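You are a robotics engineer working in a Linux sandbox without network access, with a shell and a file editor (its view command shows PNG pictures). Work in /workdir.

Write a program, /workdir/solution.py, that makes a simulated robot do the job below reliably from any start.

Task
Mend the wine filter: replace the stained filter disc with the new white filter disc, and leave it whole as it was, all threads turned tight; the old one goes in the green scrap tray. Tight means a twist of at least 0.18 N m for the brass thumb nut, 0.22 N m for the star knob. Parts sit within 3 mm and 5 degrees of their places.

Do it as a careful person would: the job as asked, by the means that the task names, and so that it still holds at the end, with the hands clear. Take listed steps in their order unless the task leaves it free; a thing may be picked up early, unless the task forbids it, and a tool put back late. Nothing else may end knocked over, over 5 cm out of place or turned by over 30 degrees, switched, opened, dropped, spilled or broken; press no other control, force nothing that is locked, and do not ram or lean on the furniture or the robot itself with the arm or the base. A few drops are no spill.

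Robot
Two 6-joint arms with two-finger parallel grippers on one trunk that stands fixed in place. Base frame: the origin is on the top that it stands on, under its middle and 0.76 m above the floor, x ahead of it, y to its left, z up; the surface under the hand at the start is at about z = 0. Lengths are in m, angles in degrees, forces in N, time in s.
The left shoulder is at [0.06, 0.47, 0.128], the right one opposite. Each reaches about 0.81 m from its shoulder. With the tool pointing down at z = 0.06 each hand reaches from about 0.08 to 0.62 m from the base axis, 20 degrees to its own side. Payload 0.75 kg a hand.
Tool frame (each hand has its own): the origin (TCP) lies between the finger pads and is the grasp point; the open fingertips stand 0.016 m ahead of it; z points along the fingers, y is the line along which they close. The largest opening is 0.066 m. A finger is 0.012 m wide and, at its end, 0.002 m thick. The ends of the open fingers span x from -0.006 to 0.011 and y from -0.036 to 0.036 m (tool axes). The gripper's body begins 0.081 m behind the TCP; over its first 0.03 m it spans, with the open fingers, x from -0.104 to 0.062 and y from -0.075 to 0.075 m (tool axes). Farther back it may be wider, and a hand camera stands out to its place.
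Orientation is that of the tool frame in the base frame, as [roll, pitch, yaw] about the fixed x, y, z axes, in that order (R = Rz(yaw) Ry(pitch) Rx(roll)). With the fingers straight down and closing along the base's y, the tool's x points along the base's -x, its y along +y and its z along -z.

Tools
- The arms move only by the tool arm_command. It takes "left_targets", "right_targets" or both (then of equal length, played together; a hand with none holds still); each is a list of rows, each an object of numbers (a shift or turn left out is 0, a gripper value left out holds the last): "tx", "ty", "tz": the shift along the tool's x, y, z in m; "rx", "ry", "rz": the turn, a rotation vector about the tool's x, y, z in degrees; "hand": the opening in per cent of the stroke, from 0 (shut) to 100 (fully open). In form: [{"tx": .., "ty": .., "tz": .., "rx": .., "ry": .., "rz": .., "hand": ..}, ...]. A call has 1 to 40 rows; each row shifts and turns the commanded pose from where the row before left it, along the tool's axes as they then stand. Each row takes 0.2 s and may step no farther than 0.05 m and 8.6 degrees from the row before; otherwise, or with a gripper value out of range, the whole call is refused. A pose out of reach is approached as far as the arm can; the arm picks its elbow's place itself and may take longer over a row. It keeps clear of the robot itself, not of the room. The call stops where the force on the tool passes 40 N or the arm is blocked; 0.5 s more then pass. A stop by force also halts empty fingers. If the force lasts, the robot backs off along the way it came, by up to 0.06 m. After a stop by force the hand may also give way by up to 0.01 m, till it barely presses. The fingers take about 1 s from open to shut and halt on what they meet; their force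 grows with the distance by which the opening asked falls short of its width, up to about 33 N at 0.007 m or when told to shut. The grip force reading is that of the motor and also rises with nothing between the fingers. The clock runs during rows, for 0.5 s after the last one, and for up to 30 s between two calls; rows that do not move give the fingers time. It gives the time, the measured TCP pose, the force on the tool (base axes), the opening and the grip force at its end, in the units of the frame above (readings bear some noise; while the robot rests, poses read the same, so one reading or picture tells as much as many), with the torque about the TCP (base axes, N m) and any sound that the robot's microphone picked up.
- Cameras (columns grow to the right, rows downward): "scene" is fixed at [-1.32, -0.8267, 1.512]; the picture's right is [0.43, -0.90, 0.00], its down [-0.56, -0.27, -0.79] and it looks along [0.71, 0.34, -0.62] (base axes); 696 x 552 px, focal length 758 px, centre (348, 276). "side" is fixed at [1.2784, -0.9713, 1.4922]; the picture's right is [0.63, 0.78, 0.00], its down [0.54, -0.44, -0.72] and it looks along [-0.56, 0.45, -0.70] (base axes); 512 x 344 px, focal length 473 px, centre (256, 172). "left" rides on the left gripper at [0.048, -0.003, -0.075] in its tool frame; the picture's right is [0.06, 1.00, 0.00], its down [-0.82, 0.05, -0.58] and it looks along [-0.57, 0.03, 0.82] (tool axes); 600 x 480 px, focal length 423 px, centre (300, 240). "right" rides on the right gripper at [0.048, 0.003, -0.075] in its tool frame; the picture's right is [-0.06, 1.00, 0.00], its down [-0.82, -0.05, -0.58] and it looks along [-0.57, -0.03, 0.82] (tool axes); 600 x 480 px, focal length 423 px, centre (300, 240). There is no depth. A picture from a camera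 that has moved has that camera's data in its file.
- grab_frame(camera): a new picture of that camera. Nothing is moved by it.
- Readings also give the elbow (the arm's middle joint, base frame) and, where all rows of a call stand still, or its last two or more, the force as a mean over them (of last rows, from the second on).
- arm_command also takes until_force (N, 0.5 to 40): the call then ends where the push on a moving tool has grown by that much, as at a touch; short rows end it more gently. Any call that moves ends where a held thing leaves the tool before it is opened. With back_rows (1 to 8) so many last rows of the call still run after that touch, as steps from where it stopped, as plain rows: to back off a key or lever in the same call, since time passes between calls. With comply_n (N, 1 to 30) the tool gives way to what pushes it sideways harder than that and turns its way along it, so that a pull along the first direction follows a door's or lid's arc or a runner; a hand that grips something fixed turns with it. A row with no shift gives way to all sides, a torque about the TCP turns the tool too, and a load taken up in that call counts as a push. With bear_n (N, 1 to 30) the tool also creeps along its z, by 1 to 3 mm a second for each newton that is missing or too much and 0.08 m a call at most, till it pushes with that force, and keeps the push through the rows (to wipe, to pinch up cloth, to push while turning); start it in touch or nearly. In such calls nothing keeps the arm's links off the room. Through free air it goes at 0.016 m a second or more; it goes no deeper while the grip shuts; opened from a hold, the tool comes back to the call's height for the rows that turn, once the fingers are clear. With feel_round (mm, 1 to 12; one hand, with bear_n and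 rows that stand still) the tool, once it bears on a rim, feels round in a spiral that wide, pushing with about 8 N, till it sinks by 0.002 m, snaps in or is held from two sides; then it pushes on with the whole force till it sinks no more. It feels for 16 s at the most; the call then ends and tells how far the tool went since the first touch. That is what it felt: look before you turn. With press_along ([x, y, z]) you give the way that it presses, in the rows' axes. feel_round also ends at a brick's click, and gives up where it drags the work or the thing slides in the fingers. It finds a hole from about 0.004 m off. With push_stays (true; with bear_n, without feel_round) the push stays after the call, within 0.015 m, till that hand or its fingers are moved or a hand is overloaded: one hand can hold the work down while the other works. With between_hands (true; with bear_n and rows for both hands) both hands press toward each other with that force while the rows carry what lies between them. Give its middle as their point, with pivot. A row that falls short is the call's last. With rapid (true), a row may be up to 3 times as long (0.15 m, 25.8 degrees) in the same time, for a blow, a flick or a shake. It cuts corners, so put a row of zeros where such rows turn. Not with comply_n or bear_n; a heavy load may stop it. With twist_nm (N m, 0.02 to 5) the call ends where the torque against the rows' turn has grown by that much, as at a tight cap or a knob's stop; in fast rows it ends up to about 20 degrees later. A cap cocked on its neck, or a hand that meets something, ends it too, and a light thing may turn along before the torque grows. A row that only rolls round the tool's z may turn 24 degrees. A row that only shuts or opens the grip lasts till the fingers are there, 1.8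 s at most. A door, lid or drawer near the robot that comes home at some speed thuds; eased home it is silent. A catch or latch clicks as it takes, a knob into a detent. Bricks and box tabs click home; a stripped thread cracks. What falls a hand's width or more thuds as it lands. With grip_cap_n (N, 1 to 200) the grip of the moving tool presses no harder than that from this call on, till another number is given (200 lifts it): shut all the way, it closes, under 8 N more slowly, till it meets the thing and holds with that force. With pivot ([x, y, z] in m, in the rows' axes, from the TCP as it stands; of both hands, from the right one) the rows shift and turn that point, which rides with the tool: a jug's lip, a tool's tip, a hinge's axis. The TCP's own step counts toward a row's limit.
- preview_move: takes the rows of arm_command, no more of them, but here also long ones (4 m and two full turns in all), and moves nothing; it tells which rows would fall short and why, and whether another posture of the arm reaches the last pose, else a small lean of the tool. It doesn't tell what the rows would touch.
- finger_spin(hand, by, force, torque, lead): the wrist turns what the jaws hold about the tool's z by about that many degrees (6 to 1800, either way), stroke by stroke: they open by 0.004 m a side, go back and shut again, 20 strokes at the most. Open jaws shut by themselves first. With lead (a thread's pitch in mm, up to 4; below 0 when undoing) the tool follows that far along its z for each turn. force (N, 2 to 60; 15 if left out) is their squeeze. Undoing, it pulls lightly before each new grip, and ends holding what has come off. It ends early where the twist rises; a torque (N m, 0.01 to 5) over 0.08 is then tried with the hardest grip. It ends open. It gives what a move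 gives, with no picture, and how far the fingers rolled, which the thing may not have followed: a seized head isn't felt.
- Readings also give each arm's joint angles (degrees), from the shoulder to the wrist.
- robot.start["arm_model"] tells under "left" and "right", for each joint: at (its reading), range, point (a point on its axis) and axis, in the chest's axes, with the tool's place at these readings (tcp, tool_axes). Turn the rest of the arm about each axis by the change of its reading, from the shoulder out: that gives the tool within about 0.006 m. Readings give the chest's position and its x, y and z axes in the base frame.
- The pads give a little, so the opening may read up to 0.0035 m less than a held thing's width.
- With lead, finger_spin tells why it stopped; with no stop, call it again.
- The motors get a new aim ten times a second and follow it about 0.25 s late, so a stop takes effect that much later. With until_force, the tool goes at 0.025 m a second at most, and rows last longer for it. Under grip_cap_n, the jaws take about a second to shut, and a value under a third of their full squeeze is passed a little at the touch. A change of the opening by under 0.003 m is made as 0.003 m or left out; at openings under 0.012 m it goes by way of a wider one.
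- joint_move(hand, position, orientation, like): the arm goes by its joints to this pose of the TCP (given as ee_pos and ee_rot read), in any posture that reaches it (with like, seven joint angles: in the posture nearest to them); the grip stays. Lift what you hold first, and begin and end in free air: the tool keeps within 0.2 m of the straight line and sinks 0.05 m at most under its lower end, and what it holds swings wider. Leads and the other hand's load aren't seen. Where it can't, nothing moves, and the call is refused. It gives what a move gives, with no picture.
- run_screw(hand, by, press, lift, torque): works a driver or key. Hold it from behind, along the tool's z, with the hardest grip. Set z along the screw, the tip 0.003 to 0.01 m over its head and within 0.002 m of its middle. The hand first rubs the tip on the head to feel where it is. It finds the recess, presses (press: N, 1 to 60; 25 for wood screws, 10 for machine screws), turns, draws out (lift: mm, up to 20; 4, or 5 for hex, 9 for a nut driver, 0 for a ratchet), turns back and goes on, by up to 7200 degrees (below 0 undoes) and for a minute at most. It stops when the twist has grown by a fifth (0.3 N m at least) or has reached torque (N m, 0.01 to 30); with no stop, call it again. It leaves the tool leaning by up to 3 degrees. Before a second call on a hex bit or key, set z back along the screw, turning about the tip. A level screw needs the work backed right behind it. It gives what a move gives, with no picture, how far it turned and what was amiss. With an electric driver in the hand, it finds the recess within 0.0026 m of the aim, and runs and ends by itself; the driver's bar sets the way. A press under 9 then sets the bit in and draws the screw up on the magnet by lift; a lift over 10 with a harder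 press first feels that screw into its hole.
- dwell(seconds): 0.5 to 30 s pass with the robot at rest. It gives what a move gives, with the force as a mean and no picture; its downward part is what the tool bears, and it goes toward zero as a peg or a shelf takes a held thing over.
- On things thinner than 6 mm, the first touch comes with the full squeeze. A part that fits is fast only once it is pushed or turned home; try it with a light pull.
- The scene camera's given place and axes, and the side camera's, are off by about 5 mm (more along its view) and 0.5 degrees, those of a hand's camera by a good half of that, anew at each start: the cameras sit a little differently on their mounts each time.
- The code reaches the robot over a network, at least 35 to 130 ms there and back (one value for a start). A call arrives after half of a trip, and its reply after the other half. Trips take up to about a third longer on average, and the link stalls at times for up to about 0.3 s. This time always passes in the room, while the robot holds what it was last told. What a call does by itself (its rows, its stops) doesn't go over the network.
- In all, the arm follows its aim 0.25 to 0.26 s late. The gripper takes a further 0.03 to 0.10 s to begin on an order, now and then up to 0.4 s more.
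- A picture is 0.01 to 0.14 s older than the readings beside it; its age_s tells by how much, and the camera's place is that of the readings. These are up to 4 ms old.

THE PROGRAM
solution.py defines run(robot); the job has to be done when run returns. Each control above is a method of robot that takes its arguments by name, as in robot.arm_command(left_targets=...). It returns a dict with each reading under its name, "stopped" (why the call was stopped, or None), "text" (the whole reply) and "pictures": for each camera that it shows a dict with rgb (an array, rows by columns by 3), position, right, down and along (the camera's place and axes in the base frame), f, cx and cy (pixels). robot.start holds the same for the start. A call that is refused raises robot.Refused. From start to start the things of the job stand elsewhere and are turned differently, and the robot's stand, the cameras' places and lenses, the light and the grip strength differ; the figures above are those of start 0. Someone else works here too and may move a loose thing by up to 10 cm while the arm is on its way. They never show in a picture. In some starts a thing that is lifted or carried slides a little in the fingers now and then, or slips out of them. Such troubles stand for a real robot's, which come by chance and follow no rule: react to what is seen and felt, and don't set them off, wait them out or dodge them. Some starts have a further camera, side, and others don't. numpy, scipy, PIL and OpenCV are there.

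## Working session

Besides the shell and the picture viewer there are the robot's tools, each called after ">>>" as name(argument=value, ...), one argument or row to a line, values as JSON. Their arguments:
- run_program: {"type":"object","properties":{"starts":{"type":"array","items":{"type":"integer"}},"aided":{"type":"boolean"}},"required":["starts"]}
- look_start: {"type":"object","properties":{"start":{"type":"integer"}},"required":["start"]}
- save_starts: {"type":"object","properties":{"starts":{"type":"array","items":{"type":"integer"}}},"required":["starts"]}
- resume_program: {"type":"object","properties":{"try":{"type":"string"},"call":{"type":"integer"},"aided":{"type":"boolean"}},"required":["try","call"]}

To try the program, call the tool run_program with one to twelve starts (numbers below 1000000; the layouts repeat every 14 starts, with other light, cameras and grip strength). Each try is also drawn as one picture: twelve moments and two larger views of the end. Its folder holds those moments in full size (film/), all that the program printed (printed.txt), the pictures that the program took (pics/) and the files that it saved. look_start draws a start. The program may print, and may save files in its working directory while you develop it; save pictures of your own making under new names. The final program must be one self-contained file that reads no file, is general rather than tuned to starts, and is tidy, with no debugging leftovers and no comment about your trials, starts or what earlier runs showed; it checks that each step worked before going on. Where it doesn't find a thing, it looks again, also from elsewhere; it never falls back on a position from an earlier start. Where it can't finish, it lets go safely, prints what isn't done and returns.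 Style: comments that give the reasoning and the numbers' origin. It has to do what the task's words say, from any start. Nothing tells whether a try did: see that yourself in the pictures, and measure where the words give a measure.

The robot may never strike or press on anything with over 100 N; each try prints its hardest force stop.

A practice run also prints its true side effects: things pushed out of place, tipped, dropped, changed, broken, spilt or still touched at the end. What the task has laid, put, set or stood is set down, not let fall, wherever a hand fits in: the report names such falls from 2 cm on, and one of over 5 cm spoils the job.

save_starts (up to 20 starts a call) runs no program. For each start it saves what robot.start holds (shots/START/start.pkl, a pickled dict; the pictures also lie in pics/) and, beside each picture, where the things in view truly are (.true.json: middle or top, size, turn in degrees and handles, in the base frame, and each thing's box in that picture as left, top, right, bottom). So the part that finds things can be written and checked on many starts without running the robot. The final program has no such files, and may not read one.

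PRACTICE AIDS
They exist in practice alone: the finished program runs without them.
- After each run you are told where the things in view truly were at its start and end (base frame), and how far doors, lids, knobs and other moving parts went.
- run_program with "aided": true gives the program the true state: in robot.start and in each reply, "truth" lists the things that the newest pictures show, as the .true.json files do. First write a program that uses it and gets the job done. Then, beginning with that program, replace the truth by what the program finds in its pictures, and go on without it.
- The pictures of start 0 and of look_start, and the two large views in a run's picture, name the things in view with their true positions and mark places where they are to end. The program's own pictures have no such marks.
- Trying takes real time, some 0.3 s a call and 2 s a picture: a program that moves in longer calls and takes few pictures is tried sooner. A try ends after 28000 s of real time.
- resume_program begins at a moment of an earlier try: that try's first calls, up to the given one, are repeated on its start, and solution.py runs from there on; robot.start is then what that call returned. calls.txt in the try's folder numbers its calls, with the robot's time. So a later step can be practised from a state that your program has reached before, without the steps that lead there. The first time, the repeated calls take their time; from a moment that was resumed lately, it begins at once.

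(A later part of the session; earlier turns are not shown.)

```bash
cd /workdir && cat src/b_arm.py
```

```text
# ---------------------------------------------------------------- An arm

class Failed(Exception):
    """A step can't be done."""


class Lost(Failed):
    """A part is out of sight or out of reach; trying again won't help."""


class Slipped(Failed):
    """The held part has left the fingers."""


def finger_edges(opening):
    """Three straight edges of each finger's outline in the tool frame, each with the side that the finger is on.
    The tips are 0.016 ahead of the TCP; widths and slopes are triangulated from the hand camera at several openings."""
    along = np.linspace(0, 1, 20)[:, None]
    for side in (-1, 1):
        y = side * opening / 2
        yield np.array([0.0070, y, 0.016]) + along * [-0.007, 0, 0], side
        yield np.array([-0.0014, y, 0.016]) + (0.003 + 0.037 * along) * [-0.355, side * 0.10, -1], side
        yield np.array([0.0084, y + side * 0.0021, 0.016]) + (0.003 + 0.02 * along) * [0.20, side * 0.435, -1], -side


def orthogonal(matrix):
    u, _, v = np.linalg.svd(matrix)
    return u @ v


class Arm:
    """An arm's model, calibration and motion. Moves are planned in joint angles q, where its errors and friction lie.

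    errors: the offsets of the six joints, a shift of the whole arm (3), a shift (3) and a tilt (2) of the camera.
    leads: how far a command has to lie off each joint's angle to move it forward (first row) or back (second row).
    """
    # From the arm model: wrist centre to TCP, and shoulder to wrist centre (6 mm short of full stretch).
    WRIST, REACH = 0.2, 0.6

    def __init__(self, robot, side):
        self.robot, self.side = robot, side
        start = robot.start
        model, chest, picture = start["arm_model"][side], np.array(start["chest position"]), start["pictures"][side]
        # Seven joints are listed, one of them a dummy. The last counts anticlockwise from above with the fingers down.
        self.live = [j for j, axis in enumerate(model["axis"]) if any(axis)]
        self.model_axes, self.model_tcp = orthogonal(np.array(model["tool_axes"]).T), np.array(model["tcp"]) + chest
        self.sense = np.r_[np.ones(5), -np.sign(model["axis"][self.live[5]] @ self.model_axes[:, 2])]
        self.joint_axes = unit(np.array(model["axis"])[self.live]) * self.sense[:, None]
        self.joint_points = np.array(model["point"])[self.live] + chest
        self.q_model = np.array(model["at"])[self.live] * self.sense * RAD
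        self.limits = np.array(model["range"])[self.live] * self.sense[:, None] * RAD
        self.shoulder = self.joint_points[1]
        self.inward = -np.sign(self.shoulder[1])
        self.errors = np.zeros(14)
        # First guesses, which follow() corrects: friction either way, and the centimetre of sag at shoulder and elbow.
        self.leads = np.array([[0.3, -0.3, 0.0, 0.2, 0.3, 0.3], [-0.3, -1.8, -1.1, -0.2, -0.3, -0.3]]) * RAD
        self.load = None
        self.read(start)
        self.q_told = self.q
        tcp, axes, _ = self.fk(self.q)
        self.camera_axes = orthogonal(axes.T @ np.array([picture["right"], picture["down"], picture["along"]]).T)
        self.camera_place = axes.T @ (picture["position"] - tcp)
        self.grey = table_colour(picture["rgb"])
        self.mark_fingers(picture)

    def fk(self, q):
        """TCP, tool axes and Jacobian of the arm model at joint angles q."""
        axes, shift, ways, points = np.eye(3), np.zeros(3), [], []
        for way, point, angle in zip(self.joint_axes, self.joint_points, q - self.q_model):
            ways.append(axes @ way)
            points.append(axes @ point + shift)
            step = turn(way * angle)
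            axes, shift = axes @ step, shift + axes @ (point - step @ point)
        tcp = axes @ self.model_tcp + shift
        return tcp, axes @ self.model_axes, np.r_[np.cross(ways, tcp - np.array(points)).T, np.array(ways).T]

    def ik(self, tcp, axes, q):
        for _ in range(40):
            now, now_axes, jacobian = self.fk(q)
            miss = np.r_[tcp - now, turn_of(axes @ now_axes.T)]
            if np.abs(miss).max() < 2e-5:
                return q
            step = np.linalg.solve(jacobian.T @ jacobian + 1e-6 * np.eye(6), jacobian.T @ miss)
            q = q + step * min(1, 0.3 / np.abs(step).max())
        return None

    def read(self, reply):
        """Take in a reply. The angles read to 0.1 degree, a millimetre at the hand; the TCP's place refines them."""
        q = np.array(reply[self.side + "_joint angles"])[self.live] * self.sense * RAD
        axes = Rotation.from_euler("xyz", reply[self.side + "_ee_rot"], degrees=True).as_matrix()
        fine = self.ik(np.array(reply[self.side + "_ee_pos"]), axes, q)
        self.q = q if fine is None else fine
        self.opening = reply[self.side + "_grip_width"]
        self.twist = reply[self.side + "_ft_torque"][2]

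    def pose(self, q=None, errors=None):
        """Where the TCP and the tool axes truly are."""
        q, errors = self.q if q is None else q, self.errors if errors is None else errors
        tcp, axes, _ = self.fk(q + errors[:6])
        return tcp + errors[6:9], axes

    @property
    def tcp(self):
        return self.pose()[0]

    @property
    def axes(self):
        return self.pose()[1]

    def joints_for(self, tcp, axes, near):
        """The angles nearest to near for a true pose, 3 degrees inside the joints' ranges to leave room for the leads."""
        q = self.ik(tcp - self.errors[6:9], axes, near + self.errors[:6])
        if q is not None:
            q = q - self.errors[:6]
            allowed = np.clip(q, self.limits.min(axis=1) + 3 * RAD, self.limits.max(axis=1) - 3 * RAD)
            if np.abs(q - allowed).max() < 8 * RAD:
                return allowed
        raise Failed("a pose is out of the %s arm's reach" % self.side)

    def bearing(self, place):
        return np.arctan2(*(place - self.shoulder)[1::-1])

    def down(self, place, spin=0.0, lean=0.0):
        """Tool axes at place, fingers down. Spin 0 has the camera looking away from the shoulder; a lean tips the
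        fingers toward the camera's side and leaves the line along which they close level."""
        return turn(UP * (self.bearing(place) + spin)) @ np.diag([-1.0, 1.0, -1.0]) @ turn([0, lean, 0])

    def reaches(self, tcp, spin, lean):
        """Whether the arm can lean so above tcp and go down to it, clear of the stretched wrist (where IK flips)."""
        q = self.q * [1, 1, 1, 0, 1, 1] + [self.bearing(tcp) - self.bearing(self.tcp), 0, 0, 0, 0, spin - self.spin(*self.pose())]
        above = at_height(tcp, max(tcp[2] + 0.05, 0.2))
        try:
            for place, share in ((above, 0), (above, 0.5), (above, 1), (tcp + UP * 0.03, 1), (tcp, 1)):
                axes = self.down(tcp, spin, lean * share)
                q = self.joints_for(self.in_reach(place, axes), axes, q)
                if q[4] < 20 * RAD or abs(q[3]) > 100 * RAD:
                    return False
        except Failed:
            return False
        return np.linalg.norm(self.pose(q)[0] - tcp) < 0.001 and abs(q[5]) < 168 * RAD

    def spin(self, place, axes):
        """The spin, as down() counts it, of these tool axes at place."""
        closing = turn(-UP * self.bearing(place)) @ axes[:, 1]
        return np.arctan2(-closing[0], closing[1])

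    def in_reach(self, tcp, axes):
        """tcp, drawn toward the shoulder as far as the arm's length asks."""
        wrist = tcp - self.errors[6:9] - self.WRIST * axes[:, 2] - self.shoulder
        beyond = np.hypot(*wrist[:2]) - np.sqrt(self.REACH ** 2 - wrist[2] ** 2)
        return tcp - unit(wrist * LEVEL) * max(beyond, 0)

    # The camera and the calibration

    def mount(self, errors):
        """The camera's place and axes in the tool frame."""
        return self.camera_place + errors[9:12], turn([errors[12], errors[13], 0]) @ self.camera_axes

    def camera(self, q=None, errors=None):
        tcp, axes = self.pose(q, errors)
        place, own_axes = self.mount(self.errors if errors is None else errors)
        return tcp + axes @ place, axes @ own_axes

    def mark_fingers(self, picture):
        """Find where the camera sits on the hand from the outline of the open fingers."""
        # The fingers are black; all that is lighter than 120 of 255 counts as the same background.
        view = View(picture, np.full(3, 120.0), None, None)
        view.channel["light"] = np.minimum(view.channel["colour"].max(axis=2), 1)
        for width in (30, 20, 10, 4, 2):
            view.place, view.axes = self.mount(self.errors)
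            marks = []
            for points, sign in finger_edges(self.opening):
                pixels = view.project(points)
                tangent = unit(pixels[-1] - pixels[0])
                normals = np.tile([-tangent[1], tangent[0]], (len(points), 1))
                offset, step, _ = view.edges(pixels, normals, "light", sign, width)
                use = step > 0.1
                marks.append((points[use], (pixels + offset[:, None] * normals)[use], normals[use]))
            self.own_view, self.finger_marks = view, [np.concatenate(column) for column in zip(*marks)]
            self.errors[9:12] = least_squares(lambda x: self.finger_misses(np.r_[np.zeros(9), x, 0, 0]), self.errors[9:12],
                                              loss="cauchy", f_scale=max(0.5, width / 5), x_scale=1e-3).x
        say("marks", self.side, (np.abs(self.finger_misses(self.errors)) < 1.5).sum(), mm(self.errors[9:12]))  #D

    def own_pixels(self, points, errors):
        self.own_view.place, self.own_view.axes = self.mount(errors)
        return self.own_view.project(points)

    def finger_misses(self, errors):
        points, pixels, normals = self.finger_marks
        return ((self.own_pixels(points, errors) - pixels) * normals).sum(1)

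    def look(self):
        picture = self.robot.grab_frame(camera=self.side)["pictures"][self.side]
        saw(self)  #D
        return self.view_of(picture)

    def view_of(self, picture):
        """The picture from where the camera truly is, with the fingers (finger_edges, drawn on to their roots) masked."""
        fingers = np.zeros(picture["rgb"].shape[:2], np.uint8)
        outline = np.array([[-0.0014, 0, 0.016], [0.0084, 0, 0.016], [0.0084, 0.0021, 0.016], [0.0204, 0.0282, -0.044],
                            [0.0204, 0.03, -0.058], [-0.027, 0.03, -0.058], [-0.027, 0.0072, -0.056]])
        for side in (-1, 1):
            pixels = self.own_pixels((outline + [0, self.opening / 2, 0]) * [1, side, 1], self.errors)
            cv2.fillPoly(fingers, [np.round(pixels).astype(np.int32)], 1)
        place, axes = self.camera()
        return View(picture, self.grey, axes, place, cv2.dilate(fingers, np.ones((9, 9))) > 0)

    def calibrate(self, sightings):
        """Fit the errors to sightings (joint angles, top and axis in the camera's axes) of one level disc.
        Gives the disc's top and the worst miss."""
        # How large the errors may be, by the robot's data: 2 to 6 degrees at the hand, millimetres at the camera.
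        spread = np.r_[np.array([3, 2, 2, 5, 3, 5]) * RAD, [0.01] * 3, [0.004] * 3, [0.3 * RAD] * 2]

        def misses(x):
            errors, top, out = x[:14], x[14:], []
            for q, seen, axis in sightings:
                place, axes = self.camera(q, errors)
                off = seen - (top - place) @ axes
                # Half a pixel is 0.4 mm and 0.25 degrees at the disc, and more along the line of sight. The last
                # term pins the frame, which the sightings leave free, to where the hand is read to be.
                out += [(off - 0.6 * (off @ unit(seen)) * unit(seen)) / 0.0004, (axes @ axis)[:2] / (0.25 * RAD),
                        (self.pose(q, errors)[0] - self.fk(q)[0]) / (0.008 * len(sightings) ** 0.5)]
            return np.concatenate(out + [errors / spread, self.finger_misses(errors) / 3])

        place, axes = self.camera(sightings[-1][0])
        scale = np.r_[spread, [0.01] * 3]
        rough = least_squares(misses, np.r_[self.errors, place + axes @ sightings[-1][1]], x_scale=scale, max_nfev=8)
        fit = least_squares(misses, rough.x, loss="soft_l1", x_scale=scale, max_nfev=6)
        self.errors = fit.x[:14]
        return fit.x[14:], 0.0004 * np.abs(fit.fun[:8 * len(sightings)].reshape(-1, 8)[:, :3]).max()

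    # Moving

    def rows_between(self, q, next_q):
        """The row from q to next_q, halved till it is within a row's limits (0.05 m, 8.6 degrees, 24 of roll alone)."""
        (tcp, axes, _), (next_tcp, next_axes, _) = self.fk(q), self.fk(next_q)
        shift, turning = axes.T @ (next_tcp - tcp), turn_of(axes.T @ next_axes) / RAD
        if np.linalg.norm(shift) > 0.048 or np.linalg.norm(turning) > (8.4 if np.any(q[:5] != next_q[:5]) else 23):
            return self.rows_between(q, (q + next_q) / 2) + self.rows_between((q + next_q) / 2, next_q)
        return [dict(zip(("tx", "ty", "tz", "rx", "ry", "rz"), map(float, np.r_[shift, turning])))]

    def send(self, told, hand=None, still=1, **options):
        """Command these joint angles row by row. False if the robot stopped the call or couldn't follow it."""
        rows, done = [], True
        for q in told:
            rows += self.rows_between(self.q_told, q)
            self.q_told = q
        rows += [{} for _ in range(still)]
        if hand is not None:
            rows[0]["hand"] = hand
        for k in range(0, len(rows), 40):
            reply = self.robot.arm_command(**{self.side + "_targets": rows[k:k + 40]}, **options)
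            self.read(reply)
            if reply["stopped"] or "out of reach" in reply["text"]:
                self.q_told, done = self.q, False
                break
        # The pads give by 3.5 mm at most; 8 mm under the part's width they hold nothing.
        if self.load and ("left the tool" in reply["text"] or self.opening < self.load.width - 0.008):
            part, self.load = self.load, None
            raise Slipped("the %s slipped from the fingers" % part.name)
        return done

    def wake(self):
        """A move by joints to where the arm is: from here on the commanded angles are known."""
        self.q_told = self.q + self.leads.mean(axis=0)
        tcp, axes, _ = self.fk(self.q_told)
        like = np.zeros(7)
        like[self.live] = self.q * self.sense / RAD
        self.read(self.robot.joint_move(hand=self.side, position=tcp.tolist(), like=like.tolist(),
                                        orientation=Rotation.from_matrix(axes).as_euler("xyz", degrees=True).tolist()))

    def follow(self, path, gain=0.6):
        """Run through wanted joint angles, each told with the lead that friction and weight need. A share (gain) of
        what a joint then falls short goes into its lead; a joint that isn't to move keeps its command."""
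        last, lead, way, told = self.q, self.q_told - self.q, np.zeros(6, int), []
        for q in path:
            moves = np.abs(q - last) > 0.02 * RAD
            way = np.where(moves, np.sign(q - last), way).astype(int)
            lead = np.where(moves, np.where(way > 0, *self.leads), lead)
            last = np.where(moves, q, last)
            told.append(last + lead)
        if not self.send(told):
            return False
        short = np.clip(last - self.q, -RAD, RAD) * gain
        self.leads += [short * (way > 0), short * (way < 0)]
        # Friction is never nil: the forward lead stays above the backward one.
        overlap = np.maximum(self.leads[1] - self.leads[0] + 0.15 * RAD, 0)
        self.leads += [overlap * (way < 0), -overlap * (way > 0)]
        return True

    def move(self, places, axes, step=0.03):
        """Straight moves through free air to one place or by way of several, kept within the arm's reach. The hand
        turns during the longest leg; a large spin is made first, as rows that only roll go three times as fast."""
        places = np.atleast_2d(places)
        change = self.spin(places[-1], axes) - self.spin(*self.pose())
        if abs(change) > 45 * RAD:
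            self.roll(np.clip(self.q[5] + change, -165 * RAD, 165 * RAD) - self.q[5])
        start, first = self.pose()
        legs = np.diff(np.r_[[start], places], axis=0)
        turning = np.argmax(apart(legs, 0))
        path = [self.q]
        for leg, place in enumerate(places):
            swing = (self.bearing(places[-1]) - self.bearing(start)) * (leg == turning)
            rest = turn_of(first.T @ turn(-UP * swing) @ axes) * (leg == turning)
            count = int(max(np.linalg.norm(legs[leg]) / step, (abs(swing) + np.linalg.norm(rest)) / (6 * RAD))) + 1
            for k in range(1, count + 1):
                way = turn(UP * swing * k / count) @ first @ turn(rest * k / count)
                path.append(self.joints_for(self.in_reach(place - legs[leg] * (1 - k / count), way), way, path[-1]))
            first = way
            path.append(path[-1])
        if not self.follow(path[1:-1]):
            self.relax()
            raise Failed("the %s hand met something" % self.side)
        say(self.side[0], "move", mm(places[-1]), "miss", mm(self.tcp - places[-1]), (turn_of(self.axes @ axes.T) / RAD).round(1))  #D

    def nudge(self, tcp, axes):
        """One small step. The wrist joints stay put for slight errors of angle, and the big joints make up for it."""
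        now, now_axes = self.pose()
        jacobian = self.fk(self.q + self.errors[:6])[2]
        step = np.linalg.solve(jacobian, np.r_[tcp - now, turn_of(axes @ now_axes.T)])
        step[3:] *= np.abs(step[3:]) > np.array([0.4, 0.2, 1.0]) * RAD
        step[:3] += np.linalg.solve(jacobian[:3, :3], tcp - now - jacobian[:3] @ step)
        count = int(np.abs(step).max() / (4 * RAD)) + 1
        done = self.follow([self.q + step * (k + 1) / count for k in range(count)])
        say("    nudge", mm(tcp), mm(self.tcp - tcp), (turn_of(self.axes @ axes.T) / RAD).round(1))  #D
        return done

    def slide(self, tcp, axes, step=0.004, give=0.011, play=0.0):
        """Straight up or down to tcp in short steps, each aimed anew. False where something is in the way: the hand
        has fallen short by give in all, which at the arm's 0.7 N/mm is a push of some newtons. Within play of the
        line the hand isn't steered, so that the rod can guide a part."""
        way, short, free = np.sign(tcp[2] - self.tcp[2]), 0, None
        while way * (tcp[2] - self.tcp[2]) > 0.001:
            now = self.tcp
            if short == 0:
                free = self.leads.copy()
            asked = min(step, way * (tcp[2] - now[2]))
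            done = self.nudge(at_height(tcp + np.clip(now - tcp, -play, play), now[2] + way * asked), axes)
            gained = way * (self.tcp[2] - now[2])
            short = 0 if gained > min(0.6 * asked, 0.003) else short + asked - gained
            if short > give or not done:
                self.leads = free  # what they have grown by was the obstacle, not friction
                say("  blocked at", mm(self.tcp))  #D
                return False
        return True

    def settle(self, tcp, axes):
        """Home in on a grip pose. The filter's base is light and loose: a grip that is 2 mm off its axis rocks it."""
        near = np.array([0.0006, 0.0009, 0.0015])
        for attempt in range(10):
            if np.all(np.abs((self.tcp - tcp) @ self.axes) < near * max(1, attempt / 5)):
                return True
            self.nudge(tcp, axes)
        say("  UNSETTLED", mm(self.tcp - tcp))  #D
        return False

    def press(self, depth):
        """Aim so much lower, to keep a held part down on its thread."""
        self.follow([self.joints_for(self.tcp - UP * depth, self.axes, self.q)], gain=0)

    def relax(self):
        """Stop pushing: the middle of the leads just carries the arm's weight."""
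        self.send([self.q + self.leads.mean(axis=0)])

    def roll(self, angle, rate=20, **options):
        """Turn the last joint alone, by rate degrees a row, so that the tool's axis stays where it is."""
        count = int(abs(angle) / (rate * RAD)) + 1
        done = self.send([self.q_told + np.r_[np.zeros(5), angle * (k + 1) / count] for k in range(count)], **options)
        say("  roll", round(angle / RAD), "q6 %.1f lead %.2f" % (self.q[5] / RAD, (self.q_told - self.q)[5] / RAD), mm(self.tcp), "T", self.twist, self.opening)  #D
        return done

    def shut_on(self, part):
        """Shut the fingers; whether the opening is then the part's width."""
        self.send([], hand=0)
        say("  grip", self.opening, mm(self.tcp))  #D
        self.load = part if -0.004 < self.opening - part.width < 0.006 else None
        return self.load is part

    def let_go(self):
        self.relax()
        self.load = None
        self.send([], hand=100)
```

```bash
cd /workdir && sed -n 1,370p src/c_job.py
```

```text
# ---------------------------------------------------------------- The work

TIPS = 0.016  # the fingertips, ahead of the TCP
ROD_TOP = 0.134  # over the table
TRAVEL = 0.2  # a height of the TCP at which the fingertips pass 3 cm over the knob
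HIGH = 0.32  # for looking round and resting: over carafe and leaflet, and 0.4 m of table in the picture
STROKE = 165 * RAD  # of the last joint either way, 10 degrees short of its stops
SPIN = 155 * RAD  # the same, less what the other joints' errors may add
LEAN = 45 * RAD  # any more, and the hand's body would touch the table before the fingers do


def hand_points(opening):
    """Points on the fingers (see finger_edges), the hand's body (from the robot's data), camera and wrist in the tool
    frame, and the margin that each should keep: 1 mm at the tips, and more where the shape is less well known."""
    fingers = [(x + slope * back, side * (opening / 2 + 0.001 + flare * back), TIPS - back)
               for back in (0, 0.01, 0.02, 0.035, 0.05, 0.07) for side in (-1, 1)
               for x, slope in ((-0.0014, -0.355), (0.0084, 0.2)) for flare in (0.1, 0.435)]
    body = [(x, y, z) for x in np.linspace(-0.104, 0.062, 8) for y in np.linspace(-0.075, 0.075, 7) for z in (-0.081, -0.14)
            if abs(x) < 0.035 or abs(y) < 0.03]
    points = np.array(fingers + body + [(0.062, 0, -0.065), (0, 0, -0.2), (0, 0, -0.25)])
    return points, 0.001 + 0.05 * (TIPS - points[:, 2]) + 2 * (TIPS - points[:, 2]) ** 3


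class Hand:
    """An arm at work, with what it knows of the table in its own calibrated frame."""

    def __init__(self, robot, side, far):
        self.arm = Arm(robot, side)
        self.far = far  # so far beyond the filter stand tall things that the hand keeps away from
        self.foot = None  # where the filter's axis meets the table
        self.centred = False  # whether foot has been checked since the last mishap
        self.board = None  # the middle of the new disc's board
        self.stack = []  # the parts on the rod, from below
        self.places = {}  # where each part was last seen
        self.spots = {}  # where each part that comes off is to stand
        self.astray = {}  # parts that may not be upright, each with its likely axis
        self.lean = 0.0  # the hand's lean at which the held part is upright
        self.held = Fit(np.zeros(3), np.eye(3), 0.0)  # the held part's pose in the tool frame

    # What stands where

    def seat(self, part):
        return self.foot + UP * part.seat

    def on_rod(self, place):
        return apart(place, self.foot) < 0.012

    def off_mast(self, place):
        """How far place is from the robot's own mast and from all that lies behind it, as this arm sees it. The mast
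        stands on the table at the origin and leans back."""
        return np.hypot(max(place[0], 0), max(-self.arm.inward * place[1], 0))

    def others(self, part):
        """The places of the parts other than this one."""
        places = {**self.places, **{other: self.seat(other) for other in self.stack}}
        return {other: top for other, top in places.items() if other is not part}

    def things(self, part):
        """What stands about, but for part, as upright cylinders."""
        x, y, z = self.foot
        solids = [(x, y, 2, z - 1, z),  # the table
                  (x, y, 0.082, z, z + 0.034), (x, y, 0.006, z, z + ROD_TOP),  # the filter's base and rod
                  (x + self.far + 5, y, 5, z + 0.03, z + 0.27),  # a wall, in effect, before the tall things
                  (0, 0, 0.045, z, z + 0.08)]  # the mast's foot
        solids += [(back, 0, 0.035, z, 1) for back in (0, -0.05, -0.1, -0.15)]  # the mast, and the table that it overhangs
        if self.board is not None:
            solids.append((*self.board[:2], 0.085, z, z + 0.0135))
        for other, top in self.others(part).items():
            solids += [(*top[:2], radius, top[2] + low, top[2] + high) for _, _, radius, low, high in other.solids]
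        return solids

    def free_spots(self, part):
        """Places on the table where the part and the hand have room, the nearest to the filter first."""
        # The open fingers need 0.05; the base's nozzles reach out 0.11 and the board's corners 0.106. From 0.24 to 0.48
        # off the shoulder the arm isn't folded up and can still lift the dome over the rod; 0.19 keeps it off the mast.
        room = max(part.radius + 0.01, 0.05)
        taken = [(self.board, 0.106)] + [(spot, other.radius + 0.025) for other, spot in self.spots.items() if other is not part]
        for radius in np.arange(0.115 + room, 0.4, 0.01):
            ring = [self.foot + radius * toward(angle) for angle in np.arange(0, 360, 5) * RAD]
            ring = [(min(apart(spot, place) - size for place, size in taken), tuple(spot)) for spot in ring
                    if 0.24 < apart(spot, self.arm.shoulder) < 0.48 and self.off_mast(spot) > 0.19 and spot[0] > 0]
            yield from (np.array(spot) for gap, spot in sorted(ring, reverse=True) if gap > room)

    def reserve(self, part):
        self.spots[part] = next(self.free_spots(part), None)
        if self.spots[part] is None:
            raise Failed("there is no room for the %s" % part.name)

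    # Looking

    def travel(self, tcp, axes, height=TRAVEL):
        """To tcp, by way of a height that clears the filter, and round the mast."""
        arm = self.arm
        if apart(tcp, arm.tcp) < 0.03:
            return arm.move(tcp, axes)
        if arm.tcp[2] < height - 0.01:
            arm.move(at_height(arm.tcp, height), arm.axes)
        if min(map(self.off_mast, np.linspace(arm.tcp, tcp, 12))) < min(0.1, self.off_mast(arm.tcp), self.off_mast(tcp)):
            corner = np.array([0.15, -arm.inward * 0.15, arm.tcp[2]])
            arm.move(corner, arm.down(corner, self.present_spin()))
        arm.move([at_height(tcp, height), tcp] if tcp[2] < height - 0.01 else tcp, axes)

    def rest(self):
        """Up and back before the hand's own shoulder, out of the other's way."""
        place = at_height(self.arm.shoulder + 0.22 * toward(self.arm.inward * 10 * RAD), HIGH)
        self.travel(place, self.arm.down(place), HIGH)

    def lookouts(self, guess=None):
        """Views from high up, each with the middle of what it shows: of guess from three sides, as the fingers hide
        much of each picture, then from a fan of poses, the best for guess first."""
        arm = self.arm
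        for spin in () if guess is None else (0, 80, -80):
            view = self.look_at(guess, spin, 0.11, HIGH)
            if view:
                yield view, guess
        # The pictures overlap by about half. The camera, tilted on the hand, sees the table 0.12 beyond the TCP.
        fan = [at_height(arm.shoulder + radius * toward(arm.inward * bearing * RAD), HIGH)
               for radius, bearing in chain(product((0.25, 0.42), (55, 80, 30, 5)), product([0.15], (35, 95)))]
        fan = [(place, place + 0.12 * toward(arm.bearing(place))) for place in fan if self.off_mast(place) > 0.14]
        for place, middle in fan if guess is None else sorted(fan, key=lambda pair: apart(pair[1], guess)):
            self.travel(place, arm.down(place), HIGH)
            yield arm.look(), middle

    def look_round(self, part, z, guess=None, give=0.003, lean=0.002):
        """Likely places of the upright part with its top at the height z, from one lookout after the other."""
        for view, middle in self.lookouts(guess):
            fit = find(view, part, at_height(middle, z), 0.25, give, lean)
            if fit:
                yield fit.top

    def look_at(self, point, spin, back, z):
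        """A view of point from the height z and so far back, turned by spin degrees; None if there is no room there."""
        arm = self.arm
        heading = arm.bearing(point) - arm.inward * spin * RAD
        place = at_height(point - back * toward(heading), z)
        if apart(place, arm.shoulder) < 0.14:
            return None
        place = arm.in_reach(place, arm.down(place))
        # The hand's body stands out by 0.104, and the open fingers by about 0.05.
        if self.off_mast(place) < 0.15 or z < HIGH and self.foot is not None and place[0] + 0.05 > self.foot[0] + self.far:
            return None
        spin = arm.spin(place, turn(UP * (heading - arm.bearing(place))) @ arm.down(place))
        self.travel(place, arm.down(place, np.clip(spin, -SPIN, SPIN)))
        return arm.look()

    def seek_tray(self):
        """The middle of the tray's floor. What shows only in part is looked at squarely, from up to three sides."""
        for view, _ in self.lookouts(self.spots.get(OLD)):
            middle, whole = find_tray(view, self.foot[2])
            for spin in (0, 70, -70):
                view = middle is not None and not whole and self.look_at(middle, spin, 0.12, HIGH)
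                if view:
                    middle, whole = find_tray(view, self.foot[2])
            if whole:
                return middle
        raise Failed("the tray can't be found")

    def calibrate(self, part, top, poses):
        """Calibrate the arm on the disc near top; gives its top, or None if the views don't agree. The poses (as for
        look_at) differ in spin, distance and height, so that each joint's offset shows in its own way."""
        arm = self.arm
        sightings = []
        for pose in poses:
            view = self.look_at(top, *pose)
            fit = view and find(view, part, top, 0.06, 0.015, 0.2)
            if fit:
                sightings.append((arm.q, (fit.top - view.place) @ view.axes, fit.axes[:, 2] @ view.axes))
                top, worst = arm.calibrate(sightings)
                say("cal", mm(top), mm(worst), (arm.errors[:6] / RAD).round(1))  #D
        return top if len(sightings) >= 4 and worst < 0.005 else None

    def plain_axes(self, part, top, spin):
        """Tool axes for the grip from above. The fingers lean outward only by as much as the arm needs to reach."""
        # The stained disc, the farthest from its arm, has to rise over the rod at this lean: see over_rod.
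        highest = at_height(top, self.foot[2] + 0.182) if part is OLD and self.on_rod(top) else top + UP * 0.03
        for self.lean in np.arange(0, -41, -4) * RAD:
            if apart(self.arm.in_reach(highest, self.arm.down(top, 0.0, self.lean)), highest) == 0:
                break
        return self.arm.down(top, 0.0 if self.lean else spin, self.lean)

    def hover(self, part, top, spin=0.0):
        """The top of the upright part that is expected at top, from close by; None if it isn't there at that height."""
        self.travel(top + UP * 0.06, self.plain_axes(part, top, spin))
        fit = find(self.arm.look(), part, top, 0.035)
        return fit.top if fit and abs(fit.top[2] - top[2]) < 0.006 else None

    def possible(self, part, fit, sunk):
        """Whether the part can lie so, where a hand can get at it: no deeper in the table than sunk, no higher than on
        the rod or the dome, not where the lower disc is, and not among the tall things."""
        lowest = (fit.top + part.hull @ fit.axes.T)[:, 2].min() - self.foot[2]
        return (-sunk < lowest < (ROD_TOP + 0.015 if apart(fit.top, self.foot) < 0.13 else 0.1)
                and np.linalg.norm(fit.at(part.waist) - self.seat(LOWER) - UP * LOWER.waist) > 0.014
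                and fit.top[0] < self.foot[0] + self.far + 0.04)

    def inspect(self, part, point):
        """The pose of a part that lies anyhow at point, from three sides; None if it isn't that part."""
        z = max(point[2] + 0.11, TRAVEL)
        views = (self.look_at(point, spin, 0.04 + 0.7 * (z - point[2]), z) for spin in (0, 70, -70, 130, -130, 35, -35))
        views = list(islice(filter(None, views), 3))
        if len(views) < 2:
            return None
        fits = [agree(views, part, fit) for view in views for fit in find_lying(view, part, point, 0.045, 2)[:3]]
        fits += [agree(views, part, fit.turned_over(part)) for fit in best_first(fits)[:2]]
        # The dome's faint edges are the easiest to mistake, so more of them have to fit.
        fits = [fit for fit in fits if fit.share > (0.65 if part is DOME else 0.55) and self.possible(part, fit, 0.005)]
        say("  inspect", part.name, [(mm(f.at(-part.height / 2)).tolist(), round(f.tilt / RAD), f.share.round(2).item()) for f in best_first(fits)[:3]])  #D
        things = self.things(part)

        def merit(fit):
            # A part rests on something. The nut looks the same from both ends: it counts as lying the way it was last
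            # known to.
            rests = abs(gaps(fit.top + part.hull @ fit.axes.T, things).min()) < 0.004
            return fit.share + 0.08 * rests + 0.2 * (part is NUT and fit.axes[:, 2] @ self.astray.get(part, UP) > 0)

        return max(fits, key=merit, default=None)

    def seek(self, part):
        """The pose of a part that isn't where or as it was left. It is looked for at the height of the table and of the
        filter, and the two likeliest things in each view are inspected."""
        say("SEEK", part.name)  #D
        guess = self.places[part]
        # A part that was last over the filter may have dropped back onto the rod, where it is hard to tell from afar.
        fit = apart(guess, self.foot) < 0.08 and self.inspect(part, self.seat(part) + UP * (part.waist + part.thread))
        if fit:
            return fit
        for view, middle in self.lookouts(guess):
            fits = [fit for z in (0.02, 0.11) for fit in find_lying(view, part, at_height(middle, self.foot[2] + z), 0.25, 6)]
            fits = [fit for fit in best_first(fits) if fit.share > 0.55 and self.possible(part, fit, 0.02)]
            passed = []
            for fit in fits:
                point = fit.at(part.waist)
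                if len(passed) < 2 and all(view.off_ray(other, point) > 0.015 for other in passed):
                    say("  candidate", mm(point), round(fit.tilt / RAD), "%.2f" % fit.share)  #D
                    passed.append(point)
                    fit = self.inspect(part, point)
                    if fit:
                        return fit
        raise Lost("the %s can't be found" % part.name)

    # Taking and setting down

    def grip_place(self, part, top):
        """The TCP's place for the deepest grip. On a thread the fingertips stay 4.5 mm over what lies below, as a stroke
        takes them down by a pitch."""
        depth = part.depth
        if part.pitch and self.on_rod(top):
            depth = min(depth, top[2] - self.seat(part)[2] + part.height - 0.0045)
        return top + UP * (TIPS - depth)

    def close_in(self, part, fit, tcp, axes):
        """Down round the part to tcp, and shut; whether the part is held. On the filter, only a centred grip will do."""
        arm = self.arm
        if not arm.slide(tcp, axes):
            # Off the filter heights are less sure, and fingertips that land a little early are on what lies below.
            if arm.tcp[2] > tcp[2] + (0.003 if part in self.stack else 0.006):
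                return False
            if part not in self.stack:
                tcp = at_height(tcp, max(tcp[2], arm.tcp[2]))
        if not arm.settle(tcp, axes) and part in self.stack:
            return False
        say("  ready", mm((arm.tcp - tcp) @ axes))  #D
        self.held = Fit((fit.top - arm.tcp) @ arm.axes, axes.T @ fit.axes, fit.share)
        return arm.shut_on(part)

    def seize(self, part, top, axes):
        """From just above the upright part: a last look, down round it and shut."""
        fit = find(self.arm.look(), part, top, 0.012)
        if not fit:
            return False
        self.places[part] = fit.top
        if part in self.stack:
            self.foot[:2] = fit.top[:2]
        return self.close_in(part, fit, self.grip_place(part, fit.top), axes)

    def pick(self, part, top, spin):
        """Grip the upright part from above."""
        say("PICK", part.name)  #D
        axes = self.plain_axes(part, top, spin)
        self.travel(top + UP * 0.035, axes)
        if not (self.arm.slide(self.grip_place(part, top) + UP * 0.014, axes, step=0.007) and self.seize(part, top, axes)):
            raise Failed("the %s wasn't gripped" % part.name)

    def in_hand(self, part):
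        """Measure anew where the held, upright part's top lies in the tool frame: it may have slid."""
        arm = self.arm
        fit = find(arm.look(), part, self.held_top(), 0.008, 0.004, 0.1, least=0.4)
        if fit:
            say("held", part.name, mm((fit.top - arm.tcp) @ arm.axes), "slid", mm((fit.top - arm.tcp) @ arm.axes - self.held.top), ((fit.axes[:, 2] @ arm.axes)[:2] / RAD).round(1), "share %.2f" % fit.share, arm.opening)  #D
            self.held = self.held._replace(top=(fit.top - arm.tcp) @ arm.axes)

    def held_top(self):
        return self.arm.tcp + self.arm.axes @ self.held.top

    def hang(self, part, axes):
        """How far the held part hangs below the TCP."""
        return -((self.held.top + part.hull @ self.held.axes.T) @ axes.T)[:, 2].min()

    def present_spin(self):
        return np.clip(self.arm.spin(*self.arm.pose()), -SPIN, SPIN)

    def over_rod(self, part, axes):
        """The TCP's height at which the held part clears the rod, even after sliding down the whole length of its grip."""
        return self.foot[2] + ROD_TOP + self.hang(part, axes) + 0.016

    def lift(self, part):
        """Up off the rod, the peg or the table. On the rod the hand is steered until the bore is off it."""
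        arm = self.arm
        start, axes = arm.tcp, arm.axes
        free = min(self.over_rod(part, axes) - 0.02, self.foot[2] + 0.16)
        if not self.on_rod(self.held_top()):
            arm.slide(start + UP * 0.012, axes, step=0.007, play=0.001)
        elif start[2] < free and not arm.slide(at_height(start, free), axes, 0.012, give=0.025, play=0.001):
            raise Failed("the %s sticks on the rod" % part.name)
        if part in self.stack:
            self.stack.remove(part)

    def put_down(self, part, spot, spin):
        """Carry the held part to spot, lower it till it stands, and let go."""
        say("PUT", part.name, mm(spot))  #D
        arm = self.arm
        axes = arm.down(spot, spin, self.lean)
        height = self.over_rod(part, axes)
        arm.move([at_height(arm.tcp, height), at_height(spot, height), spot + UP * (self.hang(part, axes) + 0.04)], axes)
        axis = axes @ self.held.axes[:, 2]
        if angle_between(axis, UP) < 8 * RAD:
            self.in_hand(part)
        tcp = at_height(spot - axes @ self.held.top, spot[2] + self.hang(part, axes))
        arm.move(tcp + UP * 0.014, axes)
        arm.slide(tcp - UP * 0.01, axes, 0.005, give=0.007)
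        say("down at", mm(arm.tcp - tcp))  #D
        self.places[part] = at_height(self.held_top(), spot[2] + part.height)
        arm.let_go()
        arm.move(at_height(arm.tcp, self.places[part][2] + 0.06), axes)
        self.astray[part] = axis
        if angle_between(axis, UP) < 30 * RAD:  # it tips back onto its foot; locate() sees whether it did
            del self.astray[part]

    # A part that has fallen or been moved

    def room(self, tcp, axes, things, opening=0.066):
        """By how much the hand at this pose keeps its margins to the things."""
        points, margins = hand_points(opening)
        return (gaps(tcp + points @ axes.T, things) - margins).min()

    def choose_grip(self, part, fit, passed):
        """TCP, spin and lean for a grip across the part's axis, as nearly from its top as the arm and the room allow.
        The fingers close along a level line, so that the hand can come straight down."""
        arm, things = self.arm, self.things(part)
        point, axis = fit.at(part.grasp), fit.axes[:, 2]
        # Spins go in steps of 15 degrees from the one that closes square to the axis.
        across = (np.arctan2(axis[1], axis[0]) - arm.bearing(point)) % (15 * RAD)
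        grips = []
        for spin, lean in product(across + np.arange(-180, 166, 15) * RAD, np.linspace(-LEAN, LEAN, 9)):
            axes = arm.down(point, spin, lean)
            held = axis @ axes
            askew = abs(np.arctan2(held[0], -held[2]))
            if abs(held[1]) > 0.2 or askew > 150 * RAD or any(abs(spin - other) < 40 * RAD for other in passed):
                continue
            for past in (0.013, 0.009, 0.006, 0.003):  # how far the fingertips reach past the point
                tcp = point - axes @ [0.003, 0, TIPS - past]
                if self.room((tcp - fit.top) @ fit.axes, fit.axes.T @ axes, part.solids, part.width + 0.014) < -0.0015:
                    continue
                room = self.room(tcp, axes, things)
                if room < -0.03:  # more than the margins and the things' rough shapes can account for
                    continue
                # In radians: turning to be done later counts most, and 1 more if it needs a second grip; a shallow
                # grip counts up to 0.7, and each millimetre of missing room 0.4.
                cost = (askew + 0.8 * abs(lean) + 2 * abs(held[1]) + 0.05 * abs(spin) + (askew > LEAN + 15 * RAD)
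```

```bash
cd /workdir && sed -n 371,720p src/c_job.py
```

```text
                        + 0.002 / past - 20 * min(room, 0.01) - 400 * min(room, 0))
                grips.append((cost, tuple(tcp), spin, lean))
        for cost, tcp, spin, lean in sorted(grips):
            if arm.reaches(np.array(tcp), spin, lean):
                say("  grip plan", mm(np.array(tcp)), round(spin / RAD), round(lean / RAD), "cost %.2f" % cost)  #D
                return np.array(tcp), spin, lean
        raise Lost("the %s lies where the hand can't take it" % part.name)

    def choose_spot(self, part, leans):
        """A spot and a spin at which the hand can lean by each of these angles: the first with room, else the roomiest."""
        arm, things, now = self.arm, self.things(part), self.present_spin()
        best = None
        for spot in chain([self.spots[part]], [] if part is OLD else self.free_spots(part)):
            for spin in sorted(np.arange(-150, 151, 30) * RAD, key=lambda spin: abs(spin - now)):
                tcp = spot + UP * max(self.hang(part, arm.down(spot, spin, leans[0])), 0.025)
                room = min(self.room(tcp, arm.down(spot, spin, lean), things) for lean in leans)
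                if (best is None or room > best[0] + 0.002) and all(arm.reaches(tcp, spin, lean) for lean in leans):
                    if room > 0:
                        return spot, spin
                    best = room, spot, spin
        if best is None:
            raise Failed("there is no room to stand the %s up" % part.name)
        return best[1:]

    def stand_up(self, part, fit, passed):
        """Take the part as it lies and set it down on its spot: upright if the hand's lean allows, else on its side,
        from where the next grip can stand it up. passed holds the spins of grips that have come to nothing."""
        say("STAND UP", part.name, mm(fit.top), round(fit.tilt / RAD))  #D
        arm = self.arm
        tcp, spin, lean = self.choose_grip(part, fit, passed)
        passed.append(spin)
        axes, above = arm.down(tcp, spin, lean), at_height(tcp, max(tcp[2] + 0.07, TRAVEL))
        self.travel(above, arm.down(tcp, spin))
        arm.move(above, axes)
        arm.move(tcp + UP * 0.045, axes)
        # A last look from the grip's own posture takes out what is left of the arm's errors.
        view = arm.look()
        seen = (fit.tilt < 4 * RAD and find(view, part, fit.top, 0.012)
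                or refine([view], part.rims, fit.top, fit.axes, 0.002, 0.03, (14, 10, 6, 3, 2)))
        say("  last look", mm(seen.top - fit.top), "%.2f" % seen.share)  #D
        if seen.share > 0.45 and np.linalg.norm(seen.top - fit.top) < 0.01:
            fit, tcp = seen, tcp + seen.at(part.grasp) - fit.at(part.grasp)
        if not (arm.slide(tcp + UP * 0.012, axes, step=0.008) and self.close_in(part, fit, tcp, axes)):
            raise Failed("the %s wasn't gripped" % part.name)
        passed.clear()
        self.lift(part)
        # A part that is set down up to 25 degrees askew rights itself.
        askew = np.arctan2(self.held.axes[0, 2], -self.held.axes[2, 2])
        aim = 0.0 if abs(askew) < LEAN + 25 * RAD else np.sign(askew) * np.pi / 2
        self.lean = np.clip(askew - aim, -LEAN, LEAN)
        spot, new_spin = self.choose_spot(part, [self.lean, -np.sign(aim) * LEAN] if aim else [self.lean])
        self.spots[part] = spot
        height = max(TRAVEL, *(self.over_rod(part, arm.down(tcp, spin, tilt)) for tilt in (lean, 0, self.lean)))
        arm.move(at_height(arm.tcp, height), axes)
        if abs(lean) + abs(self.lean) > 20 * RAD:  # spin with the fingers down, clear of the stretched wrist
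            arm.move(at_height(arm.tcp, height), arm.down(tcp, spin))
            arm.move(at_height(spot, height), arm.down(spot, new_spin))
            arm.move(at_height(spot, height), arm.down(spot, new_spin, self.lean))
        self.put_down(part, spot, new_spin)
        self.straighten()

    def straighten(self):
        """Straight up, and the fingers straight down again."""
        arm = self.arm
        above = at_height(arm.tcp, max(arm.tcp[2], TRAVEL))
        arm.move(above, arm.axes)
        arm.move(above, arm.down(above, self.present_spin()))

    # Threads

    def regrip(self, part, top, q6):
        """Open, wind the wrist back to q6 and grip again, centred anew: the base may have shifted. Gives the top."""
        arm = self.arm
        for _ in range(3):
            arm.let_go()
            arm.roll(q6 - arm.q[5])
            axes = arm.down(top, arm.spin(*arm.pose()))
            arm.nudge(self.grip_place(part, top) + UP * 0.011, axes)
            if self.seize(part, top, axes):
                return self.places[part]
        raise Failed("the %s can't be gripped again" % part.name)

    def comes_up(self):
        """A light pull, too weak to lift the filter: whether the held part is off its thread."""
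        arm = self.arm
        return arm.slide(arm.tcp + UP * 0.008, arm.down(arm.tcp, arm.spin(*arm.pose())), give=0.0075, play=0.001)

    def unscrew(self, part):
        """Stroke by stroke, each nearly a turn, till the part comes up; six strokes are to spare."""
        arm, top = self.arm, self.places[part]
        for stroke in range(int(part.thread / part.pitch) + 6):
            risen, start = top[2] - self.seat(part)[2], arm.q[5]
            if stroke or risen < part.thread - 0.002:  # one that has dropped back onto the rod may be free as it is
                arm.press(0.004)
                # Well off its seat it runs free; should it jam, fingers that go on turning would drag the filter along.
                arm.roll(STROKE - start, 18, **({"twist_nm": 0.3} if risen > 0.003 else {}))
            if self.comes_up():
                say("OFF after", stroke + 1)  #D
                return
            top = self.regrip(part, top + UP * part.pitch * (arm.q[5] - start) / (2 * np.pi), -STROKE)
        raise Failed("the %s doesn't come off" % part.name)

    def thread_on(self, part):
        """Bring the held part over the rod and down it, to its seat or the beginning of its thread."""
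        say("FIT", part.name)  #D
        arm = self.arm
        axes = arm.down(self.foot, self.present_spin(), self.lean)
        height = self.over_rod(part, axes)
        # The wide dome can go down round the rod unsteered, till its neck is 5 cm over the rod's end.
        entry = min(height, self.foot[2] + 0.195)
        arm.move([at_height(arm.tcp, height), at_height(self.foot, height), at_height(self.foot, entry)], axes)
        self.in_hand(part)
        rest = self.seat(part) + UP * part.thread
        tcp = rest - axes @ self.held.top
        # Short, steered steps onto the rod's end, longer ones along it, and at last a push beyond the seat.
        arm.slide(at_height(tcp, arm.tcp[2] - 0.016), axes)
        if arm.tcp[2] < tcp[2] + 0.02 or arm.slide(tcp + UP * 0.014, axes, 0.008, give=0.009, play=0.001):
            arm.slide(tcp - UP * 0.008, axes, 0.005, give=0.008, play=0.001)
        self.in_hand(part)
        say("fitted", part.name, mm(self.held_top() - rest))  #D
        if self.held_top()[2] > rest[2] + 0.0045:
            raise Failed("the %s doesn't go on" % part.name)
        # The nut's thread takes only one way up; the other way, it slides on down the rod.
        if part is NUT and self.held_top()[2] < rest[2] - 0.005:
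            self.held = self.held.turned_over(part)
            raise Failed("the %s is upside down" % part.name)
        self.places[part] = rest
        self.stack.append(part)

    def tighten(self, part, friction):
        """One stroke in short steps; whether the twist beyond the wrist's friction has reached 1.6 times what is asked,
        or 1.25 times in three steps running: the margin covers the friction's scatter of about 0.05 N m.
        Fingers that skid round the part push the hand off the axis. At 4 mm that ends the stroke, before they drag the
        filter along, and one step with the lesser twist will do."""
        arm = self.arm
        start, firm, twist = arm.tcp, [], 0.0
        while arm.q[5] > -STROKE + 5 * RAD:
            arm.roll(-(4 if twist > 0.05 else 15) * RAD, still=3)
            twist = arm.twist - friction
            firm.append(twist > 1.25 * part.tight)
            if twist > 1.6 * part.tight or sum(firm[-3:]) == 3:
                return True
            if apart(arm.tcp, start) > 0.004:
                return any(firm)
        return False

    def screw_on(self, part):
        """Run the held part down its thread and tighten it. The strokes that run free show the wrist's own friction."""
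        arm, top = self.arm, self.places[part]
        friction = []
        for stroke in range(int(part.thread / part.pitch) + 6):
            arm.press(0.006)
            to_go, start = top[2] - self.seat(part)[2], arm.q[5]
            if to_go < part.pitch + 0.0012:  # within a stroke of the seat, as far as the camera can tell
                if self.tighten(part, np.median(friction or [0.15])):  # 0.15: this wrist's usual friction
                    say("TIGHT", arm.twist, friction)  #D
                    return
            elif arm.roll(-STROKE - start, 15, still=3, twist_nm=0.25):
                friction.append(arm.twist)
            elif to_go > part.pitch + 0.004:
                self.unscrew(part)
                raise Failed("the %s's thread is crossed" % part.name)
            if stroke == 0 and self.comes_up():
                raise Failed("the %s's thread doesn't take" % part.name)
            top = self.regrip(part, top + UP * part.pitch * (arm.q[5] - start) / (2 * np.pi), STROKE)
        raise Failed("the %s doesn't get tight" % part.name)

    # The steps of the job

    def locate(self, part, spin, passed):
        """The top of the part, upright on the rod or on its spot. One that is elsewhere is first brought to its spot."""
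        for _ in range(5):
            top = None if part in self.astray else self.hover(part, self.places[part], spin)
            if top is not None:
                self.places[part] = top
                return top
            fit = self.seek(part)
            self.places[part] = fit.top
            # Level and at its height, it is on the rod: it has dropped onto it, or the whole filter has been moved.
            level = fit.tilt < 5 * RAD and -0.004 < fit.top[2] - self.seat(part)[2] < part.thread + 0.004
            on_rod = level and (part in self.stack or apart(fit.top, self.foot) < 0.005)
            self.stack = [other for other in self.stack if other is not part] + [part] * bool(on_rod)
            if on_rod:
                self.foot[:2] = fit.top[:2]
                self.astray.pop(part, None)
                continue
            self.astray[part] = fit.axes[:, 2]
            if part not in self.spots:
                self.reserve(part)
            self.stand_up(part, fit, passed)
        raise Failed("the %s doesn't stay upright" % part.name)

    def centre(self):
        """Find the filter's axis by the uppermost part on it, and see that this sits at its height."""
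        part = self.stack[-1]
        for guess in chain([self.seat(part)], self.look_round(part, self.seat(part)[2], self.foot)):
            top = self.hover(part, guess)
            say("SEATED", part.name, top is not None and mm(top - self.seat(part)))  #D
            if top is not None and -0.005 < top[2] - self.seat(part)[2] < 0.003:
                if part.pitch or apart(top, self.foot) > 0.0015:  # a disc or the dome sits off the axis by its play
                    self.foot[:2] = top[:2]
                self.places[part], self.centred = top, True
                return
        raise Failed("the %s isn't seen in its place" % part.name)

    def take_off(self, part, passed):
        """From wherever it is, bring the part to its spot, and see that it stands there."""
        spin = -SPIN if part.pitch else 0.0
        self.places.setdefault(part, self.seat(part))
        top = self.locate(part, spin, passed)
        if part in self.stack or apart(top, self.spots[part]) > 0.03:
            self.pick(part, top, spin)
            if part.pitch and part in self.stack:
                self.unscrew(part)
            self.lift(part)
            self.put_down(part, self.spots[part], self.present_spin())
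            self.locate(part, self.present_spin(), passed)

    def put_on(self, part, passed):
        """From wherever it is, bring the part to its seat, tighten it, and see that it sits there."""
        spin = SPIN if part.pitch else 0.0
        top = self.locate(part, spin, passed)
        if part not in self.stack and not self.centred:
            self.centre()
            top = self.locate(part, spin, passed)
        self.pick(part, top, spin)
        if part not in self.stack or not part.pitch:
            self.lift(part)
            self.thread_on(part)
        if part.pitch:
            self.screw_on(part)
        self.arm.let_go()
        self.arm.move(at_height(self.arm.tcp, self.seat(part)[2] + 0.06), self.arm.axes)
        self.centre()
        self.spots.pop(part, None)

    def withdraw(self):
        """Leave a step that went wrong: what is held is set down on its spot, or left on its thread; the hand goes up."""
        arm, part = self.arm, self.arm.load
        if part and not (part.pitch and part in self.stack and not self.comes_up()):
            if part not in self.spots:
                self.reserve(part)
            self.lift(part)
            self.put_down(part, self.spots[part], self.present_spin())
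        arm.let_go()
        self.straighten()

    def persist(self, step, part):
        """Do a step; after a slip or a miss, look afresh and do it again."""
        passed, failed = [], False
        for _ in range(6):
            try:
                if failed:
                    self.withdraw()
                return step(part, passed)
            except Lost:
                raise
            except Failed as why:
                print("Trying again:", why)
                say("AGAIN", why)  #D
                failed, self.centred = True, False
                if isinstance(why, Slipped):
                    self.astray[part], self.places[part] = UP, self.held_top()
        raise Failed("the %s couldn't be brought to its place" % part.name)


def survey(worker, helper):
    """Calibrate the left arm on the new disc, find the filter, and choose where its parts are to wait."""
    worker.arm.wake()
    helper.arm.wake()
    helper.rest()
    on_board = 0.042  # the board's 0.014 and the disc's own height
    for top in worker.look_round(NEW, on_board, give=0.015, lean=0.2):
        top = worker.calibrate(NEW, top, [(50, 0.08, 0.25), (-40, 0.09, 0.2), (10, 0.06, 0.13), (70, 0.1, 0.21),
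                                          (-120, 0.08, 0.21), (130, 0.15, 0.22), (135, 0.2, 0.21)])
        if top is not None:
            break
    else:
        raise Failed("the new disc can't be found")
    worker.places[NEW], worker.board = top, top - UP * on_board
    table = worker.board[2]
    # The search begins straight ahead of the mast, where both arms reach.
    for top in worker.look_round(KNOB, table + KNOB.seat, at_height(top * [1, 0, 0], table)):
        top = worker.hover(KNOB, top)
        if top is not None:
            break
    else:
        raise Failed("the filter can't be found")
    worker.foot, worker.stack = at_height(top, table), [LOWER, OLD, NUT, DOME, KNOB]
    for part in (DOME, KNOB, NUT):
        worker.reserve(part)


def scrap(worker, helper):
    """Calibrate the right arm on the stained disc, find the tray, and lay the disc in it."""
    worker.rest()
    for top in helper.look_round(OLD, OLD.seat, worker.foot, give=0.015, lean=0.2):
        top = helper.calibrate(OLD, top, [(-25, 0.15, 0.27), (40, 0.1, 0.22), (0, 0.12, 0.25), (-25, 0.07, 0.19),
                                          (-55, 0.11, 0.24), (-85, 0.08, 0.21)])
        if top is not None:
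            break
    else:
        raise Failed("the stained disc can't be found")
    helper.foot, helper.stack = top - UP * OLD.seat, [LOWER, OLD]
    # The tray is loose too, so it is found again afterwards; 0.03 off its middle the disc would lie on its rim.
    for _ in range(3):
        helper.spots[OLD] = helper.seek_tray()
        if OLD not in helper.stack and apart(helper.places[OLD], helper.spots[OLD]) <= 0.03:
            break
        helper.persist(helper.take_off, OLD)
    else:
        raise Failed("the stained disc isn't in the tray")
    helper.rest()
    worker.stack.remove(OLD)
    worker.centre()


def steps(worker, helper):
    """The steps of the job in their order, each with its name."""
    yield "find the new disc and the filter", partial(survey, worker, helper)
    for part in (KNOB, DOME, NUT):
        yield "take off the " + part.name, partial(worker.persist, worker.take_off, part)
    yield "lay the stained disc in the tray", partial(scrap, worker, helper)
    for part in (NEW, NUT, DOME, KNOB):
        yield ("tighten the " if part.pitch else "put on the ") + part.name, partial(worker.persist, worker.put_on, part)
    yield "take the hands away", worker.rest


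def run(robot):
    robot = Proxy(robot)  #D
    # Glass and carafe stand from 0.29 beyond the filter on the left, the leaflet from 0.2 on the right.
    hands = Hand(robot, "left", far=0.29), Hand(robot, "right", far=0.2)
    to_do = dict(steps(*hands))
    try:
        for name, step in list(to_do.items()):
            step()
            del to_do[name]
        print("The filter is mended.")
    except (Failed, robot.Refused) as why:
        print("Stopped: %s. Not done: %s." % (why, "; ".join(to_do)))
        say("FAILED", why)  #D
        for hand in hands:
            try:
                hand.withdraw()
                hand.rest()
            except (Failed, robot.Refused) as why:
                print("The %s hand isn't clear: %s." % (hand.arm.side, why))
    finally:  #D
        robot.finish()  #D
```

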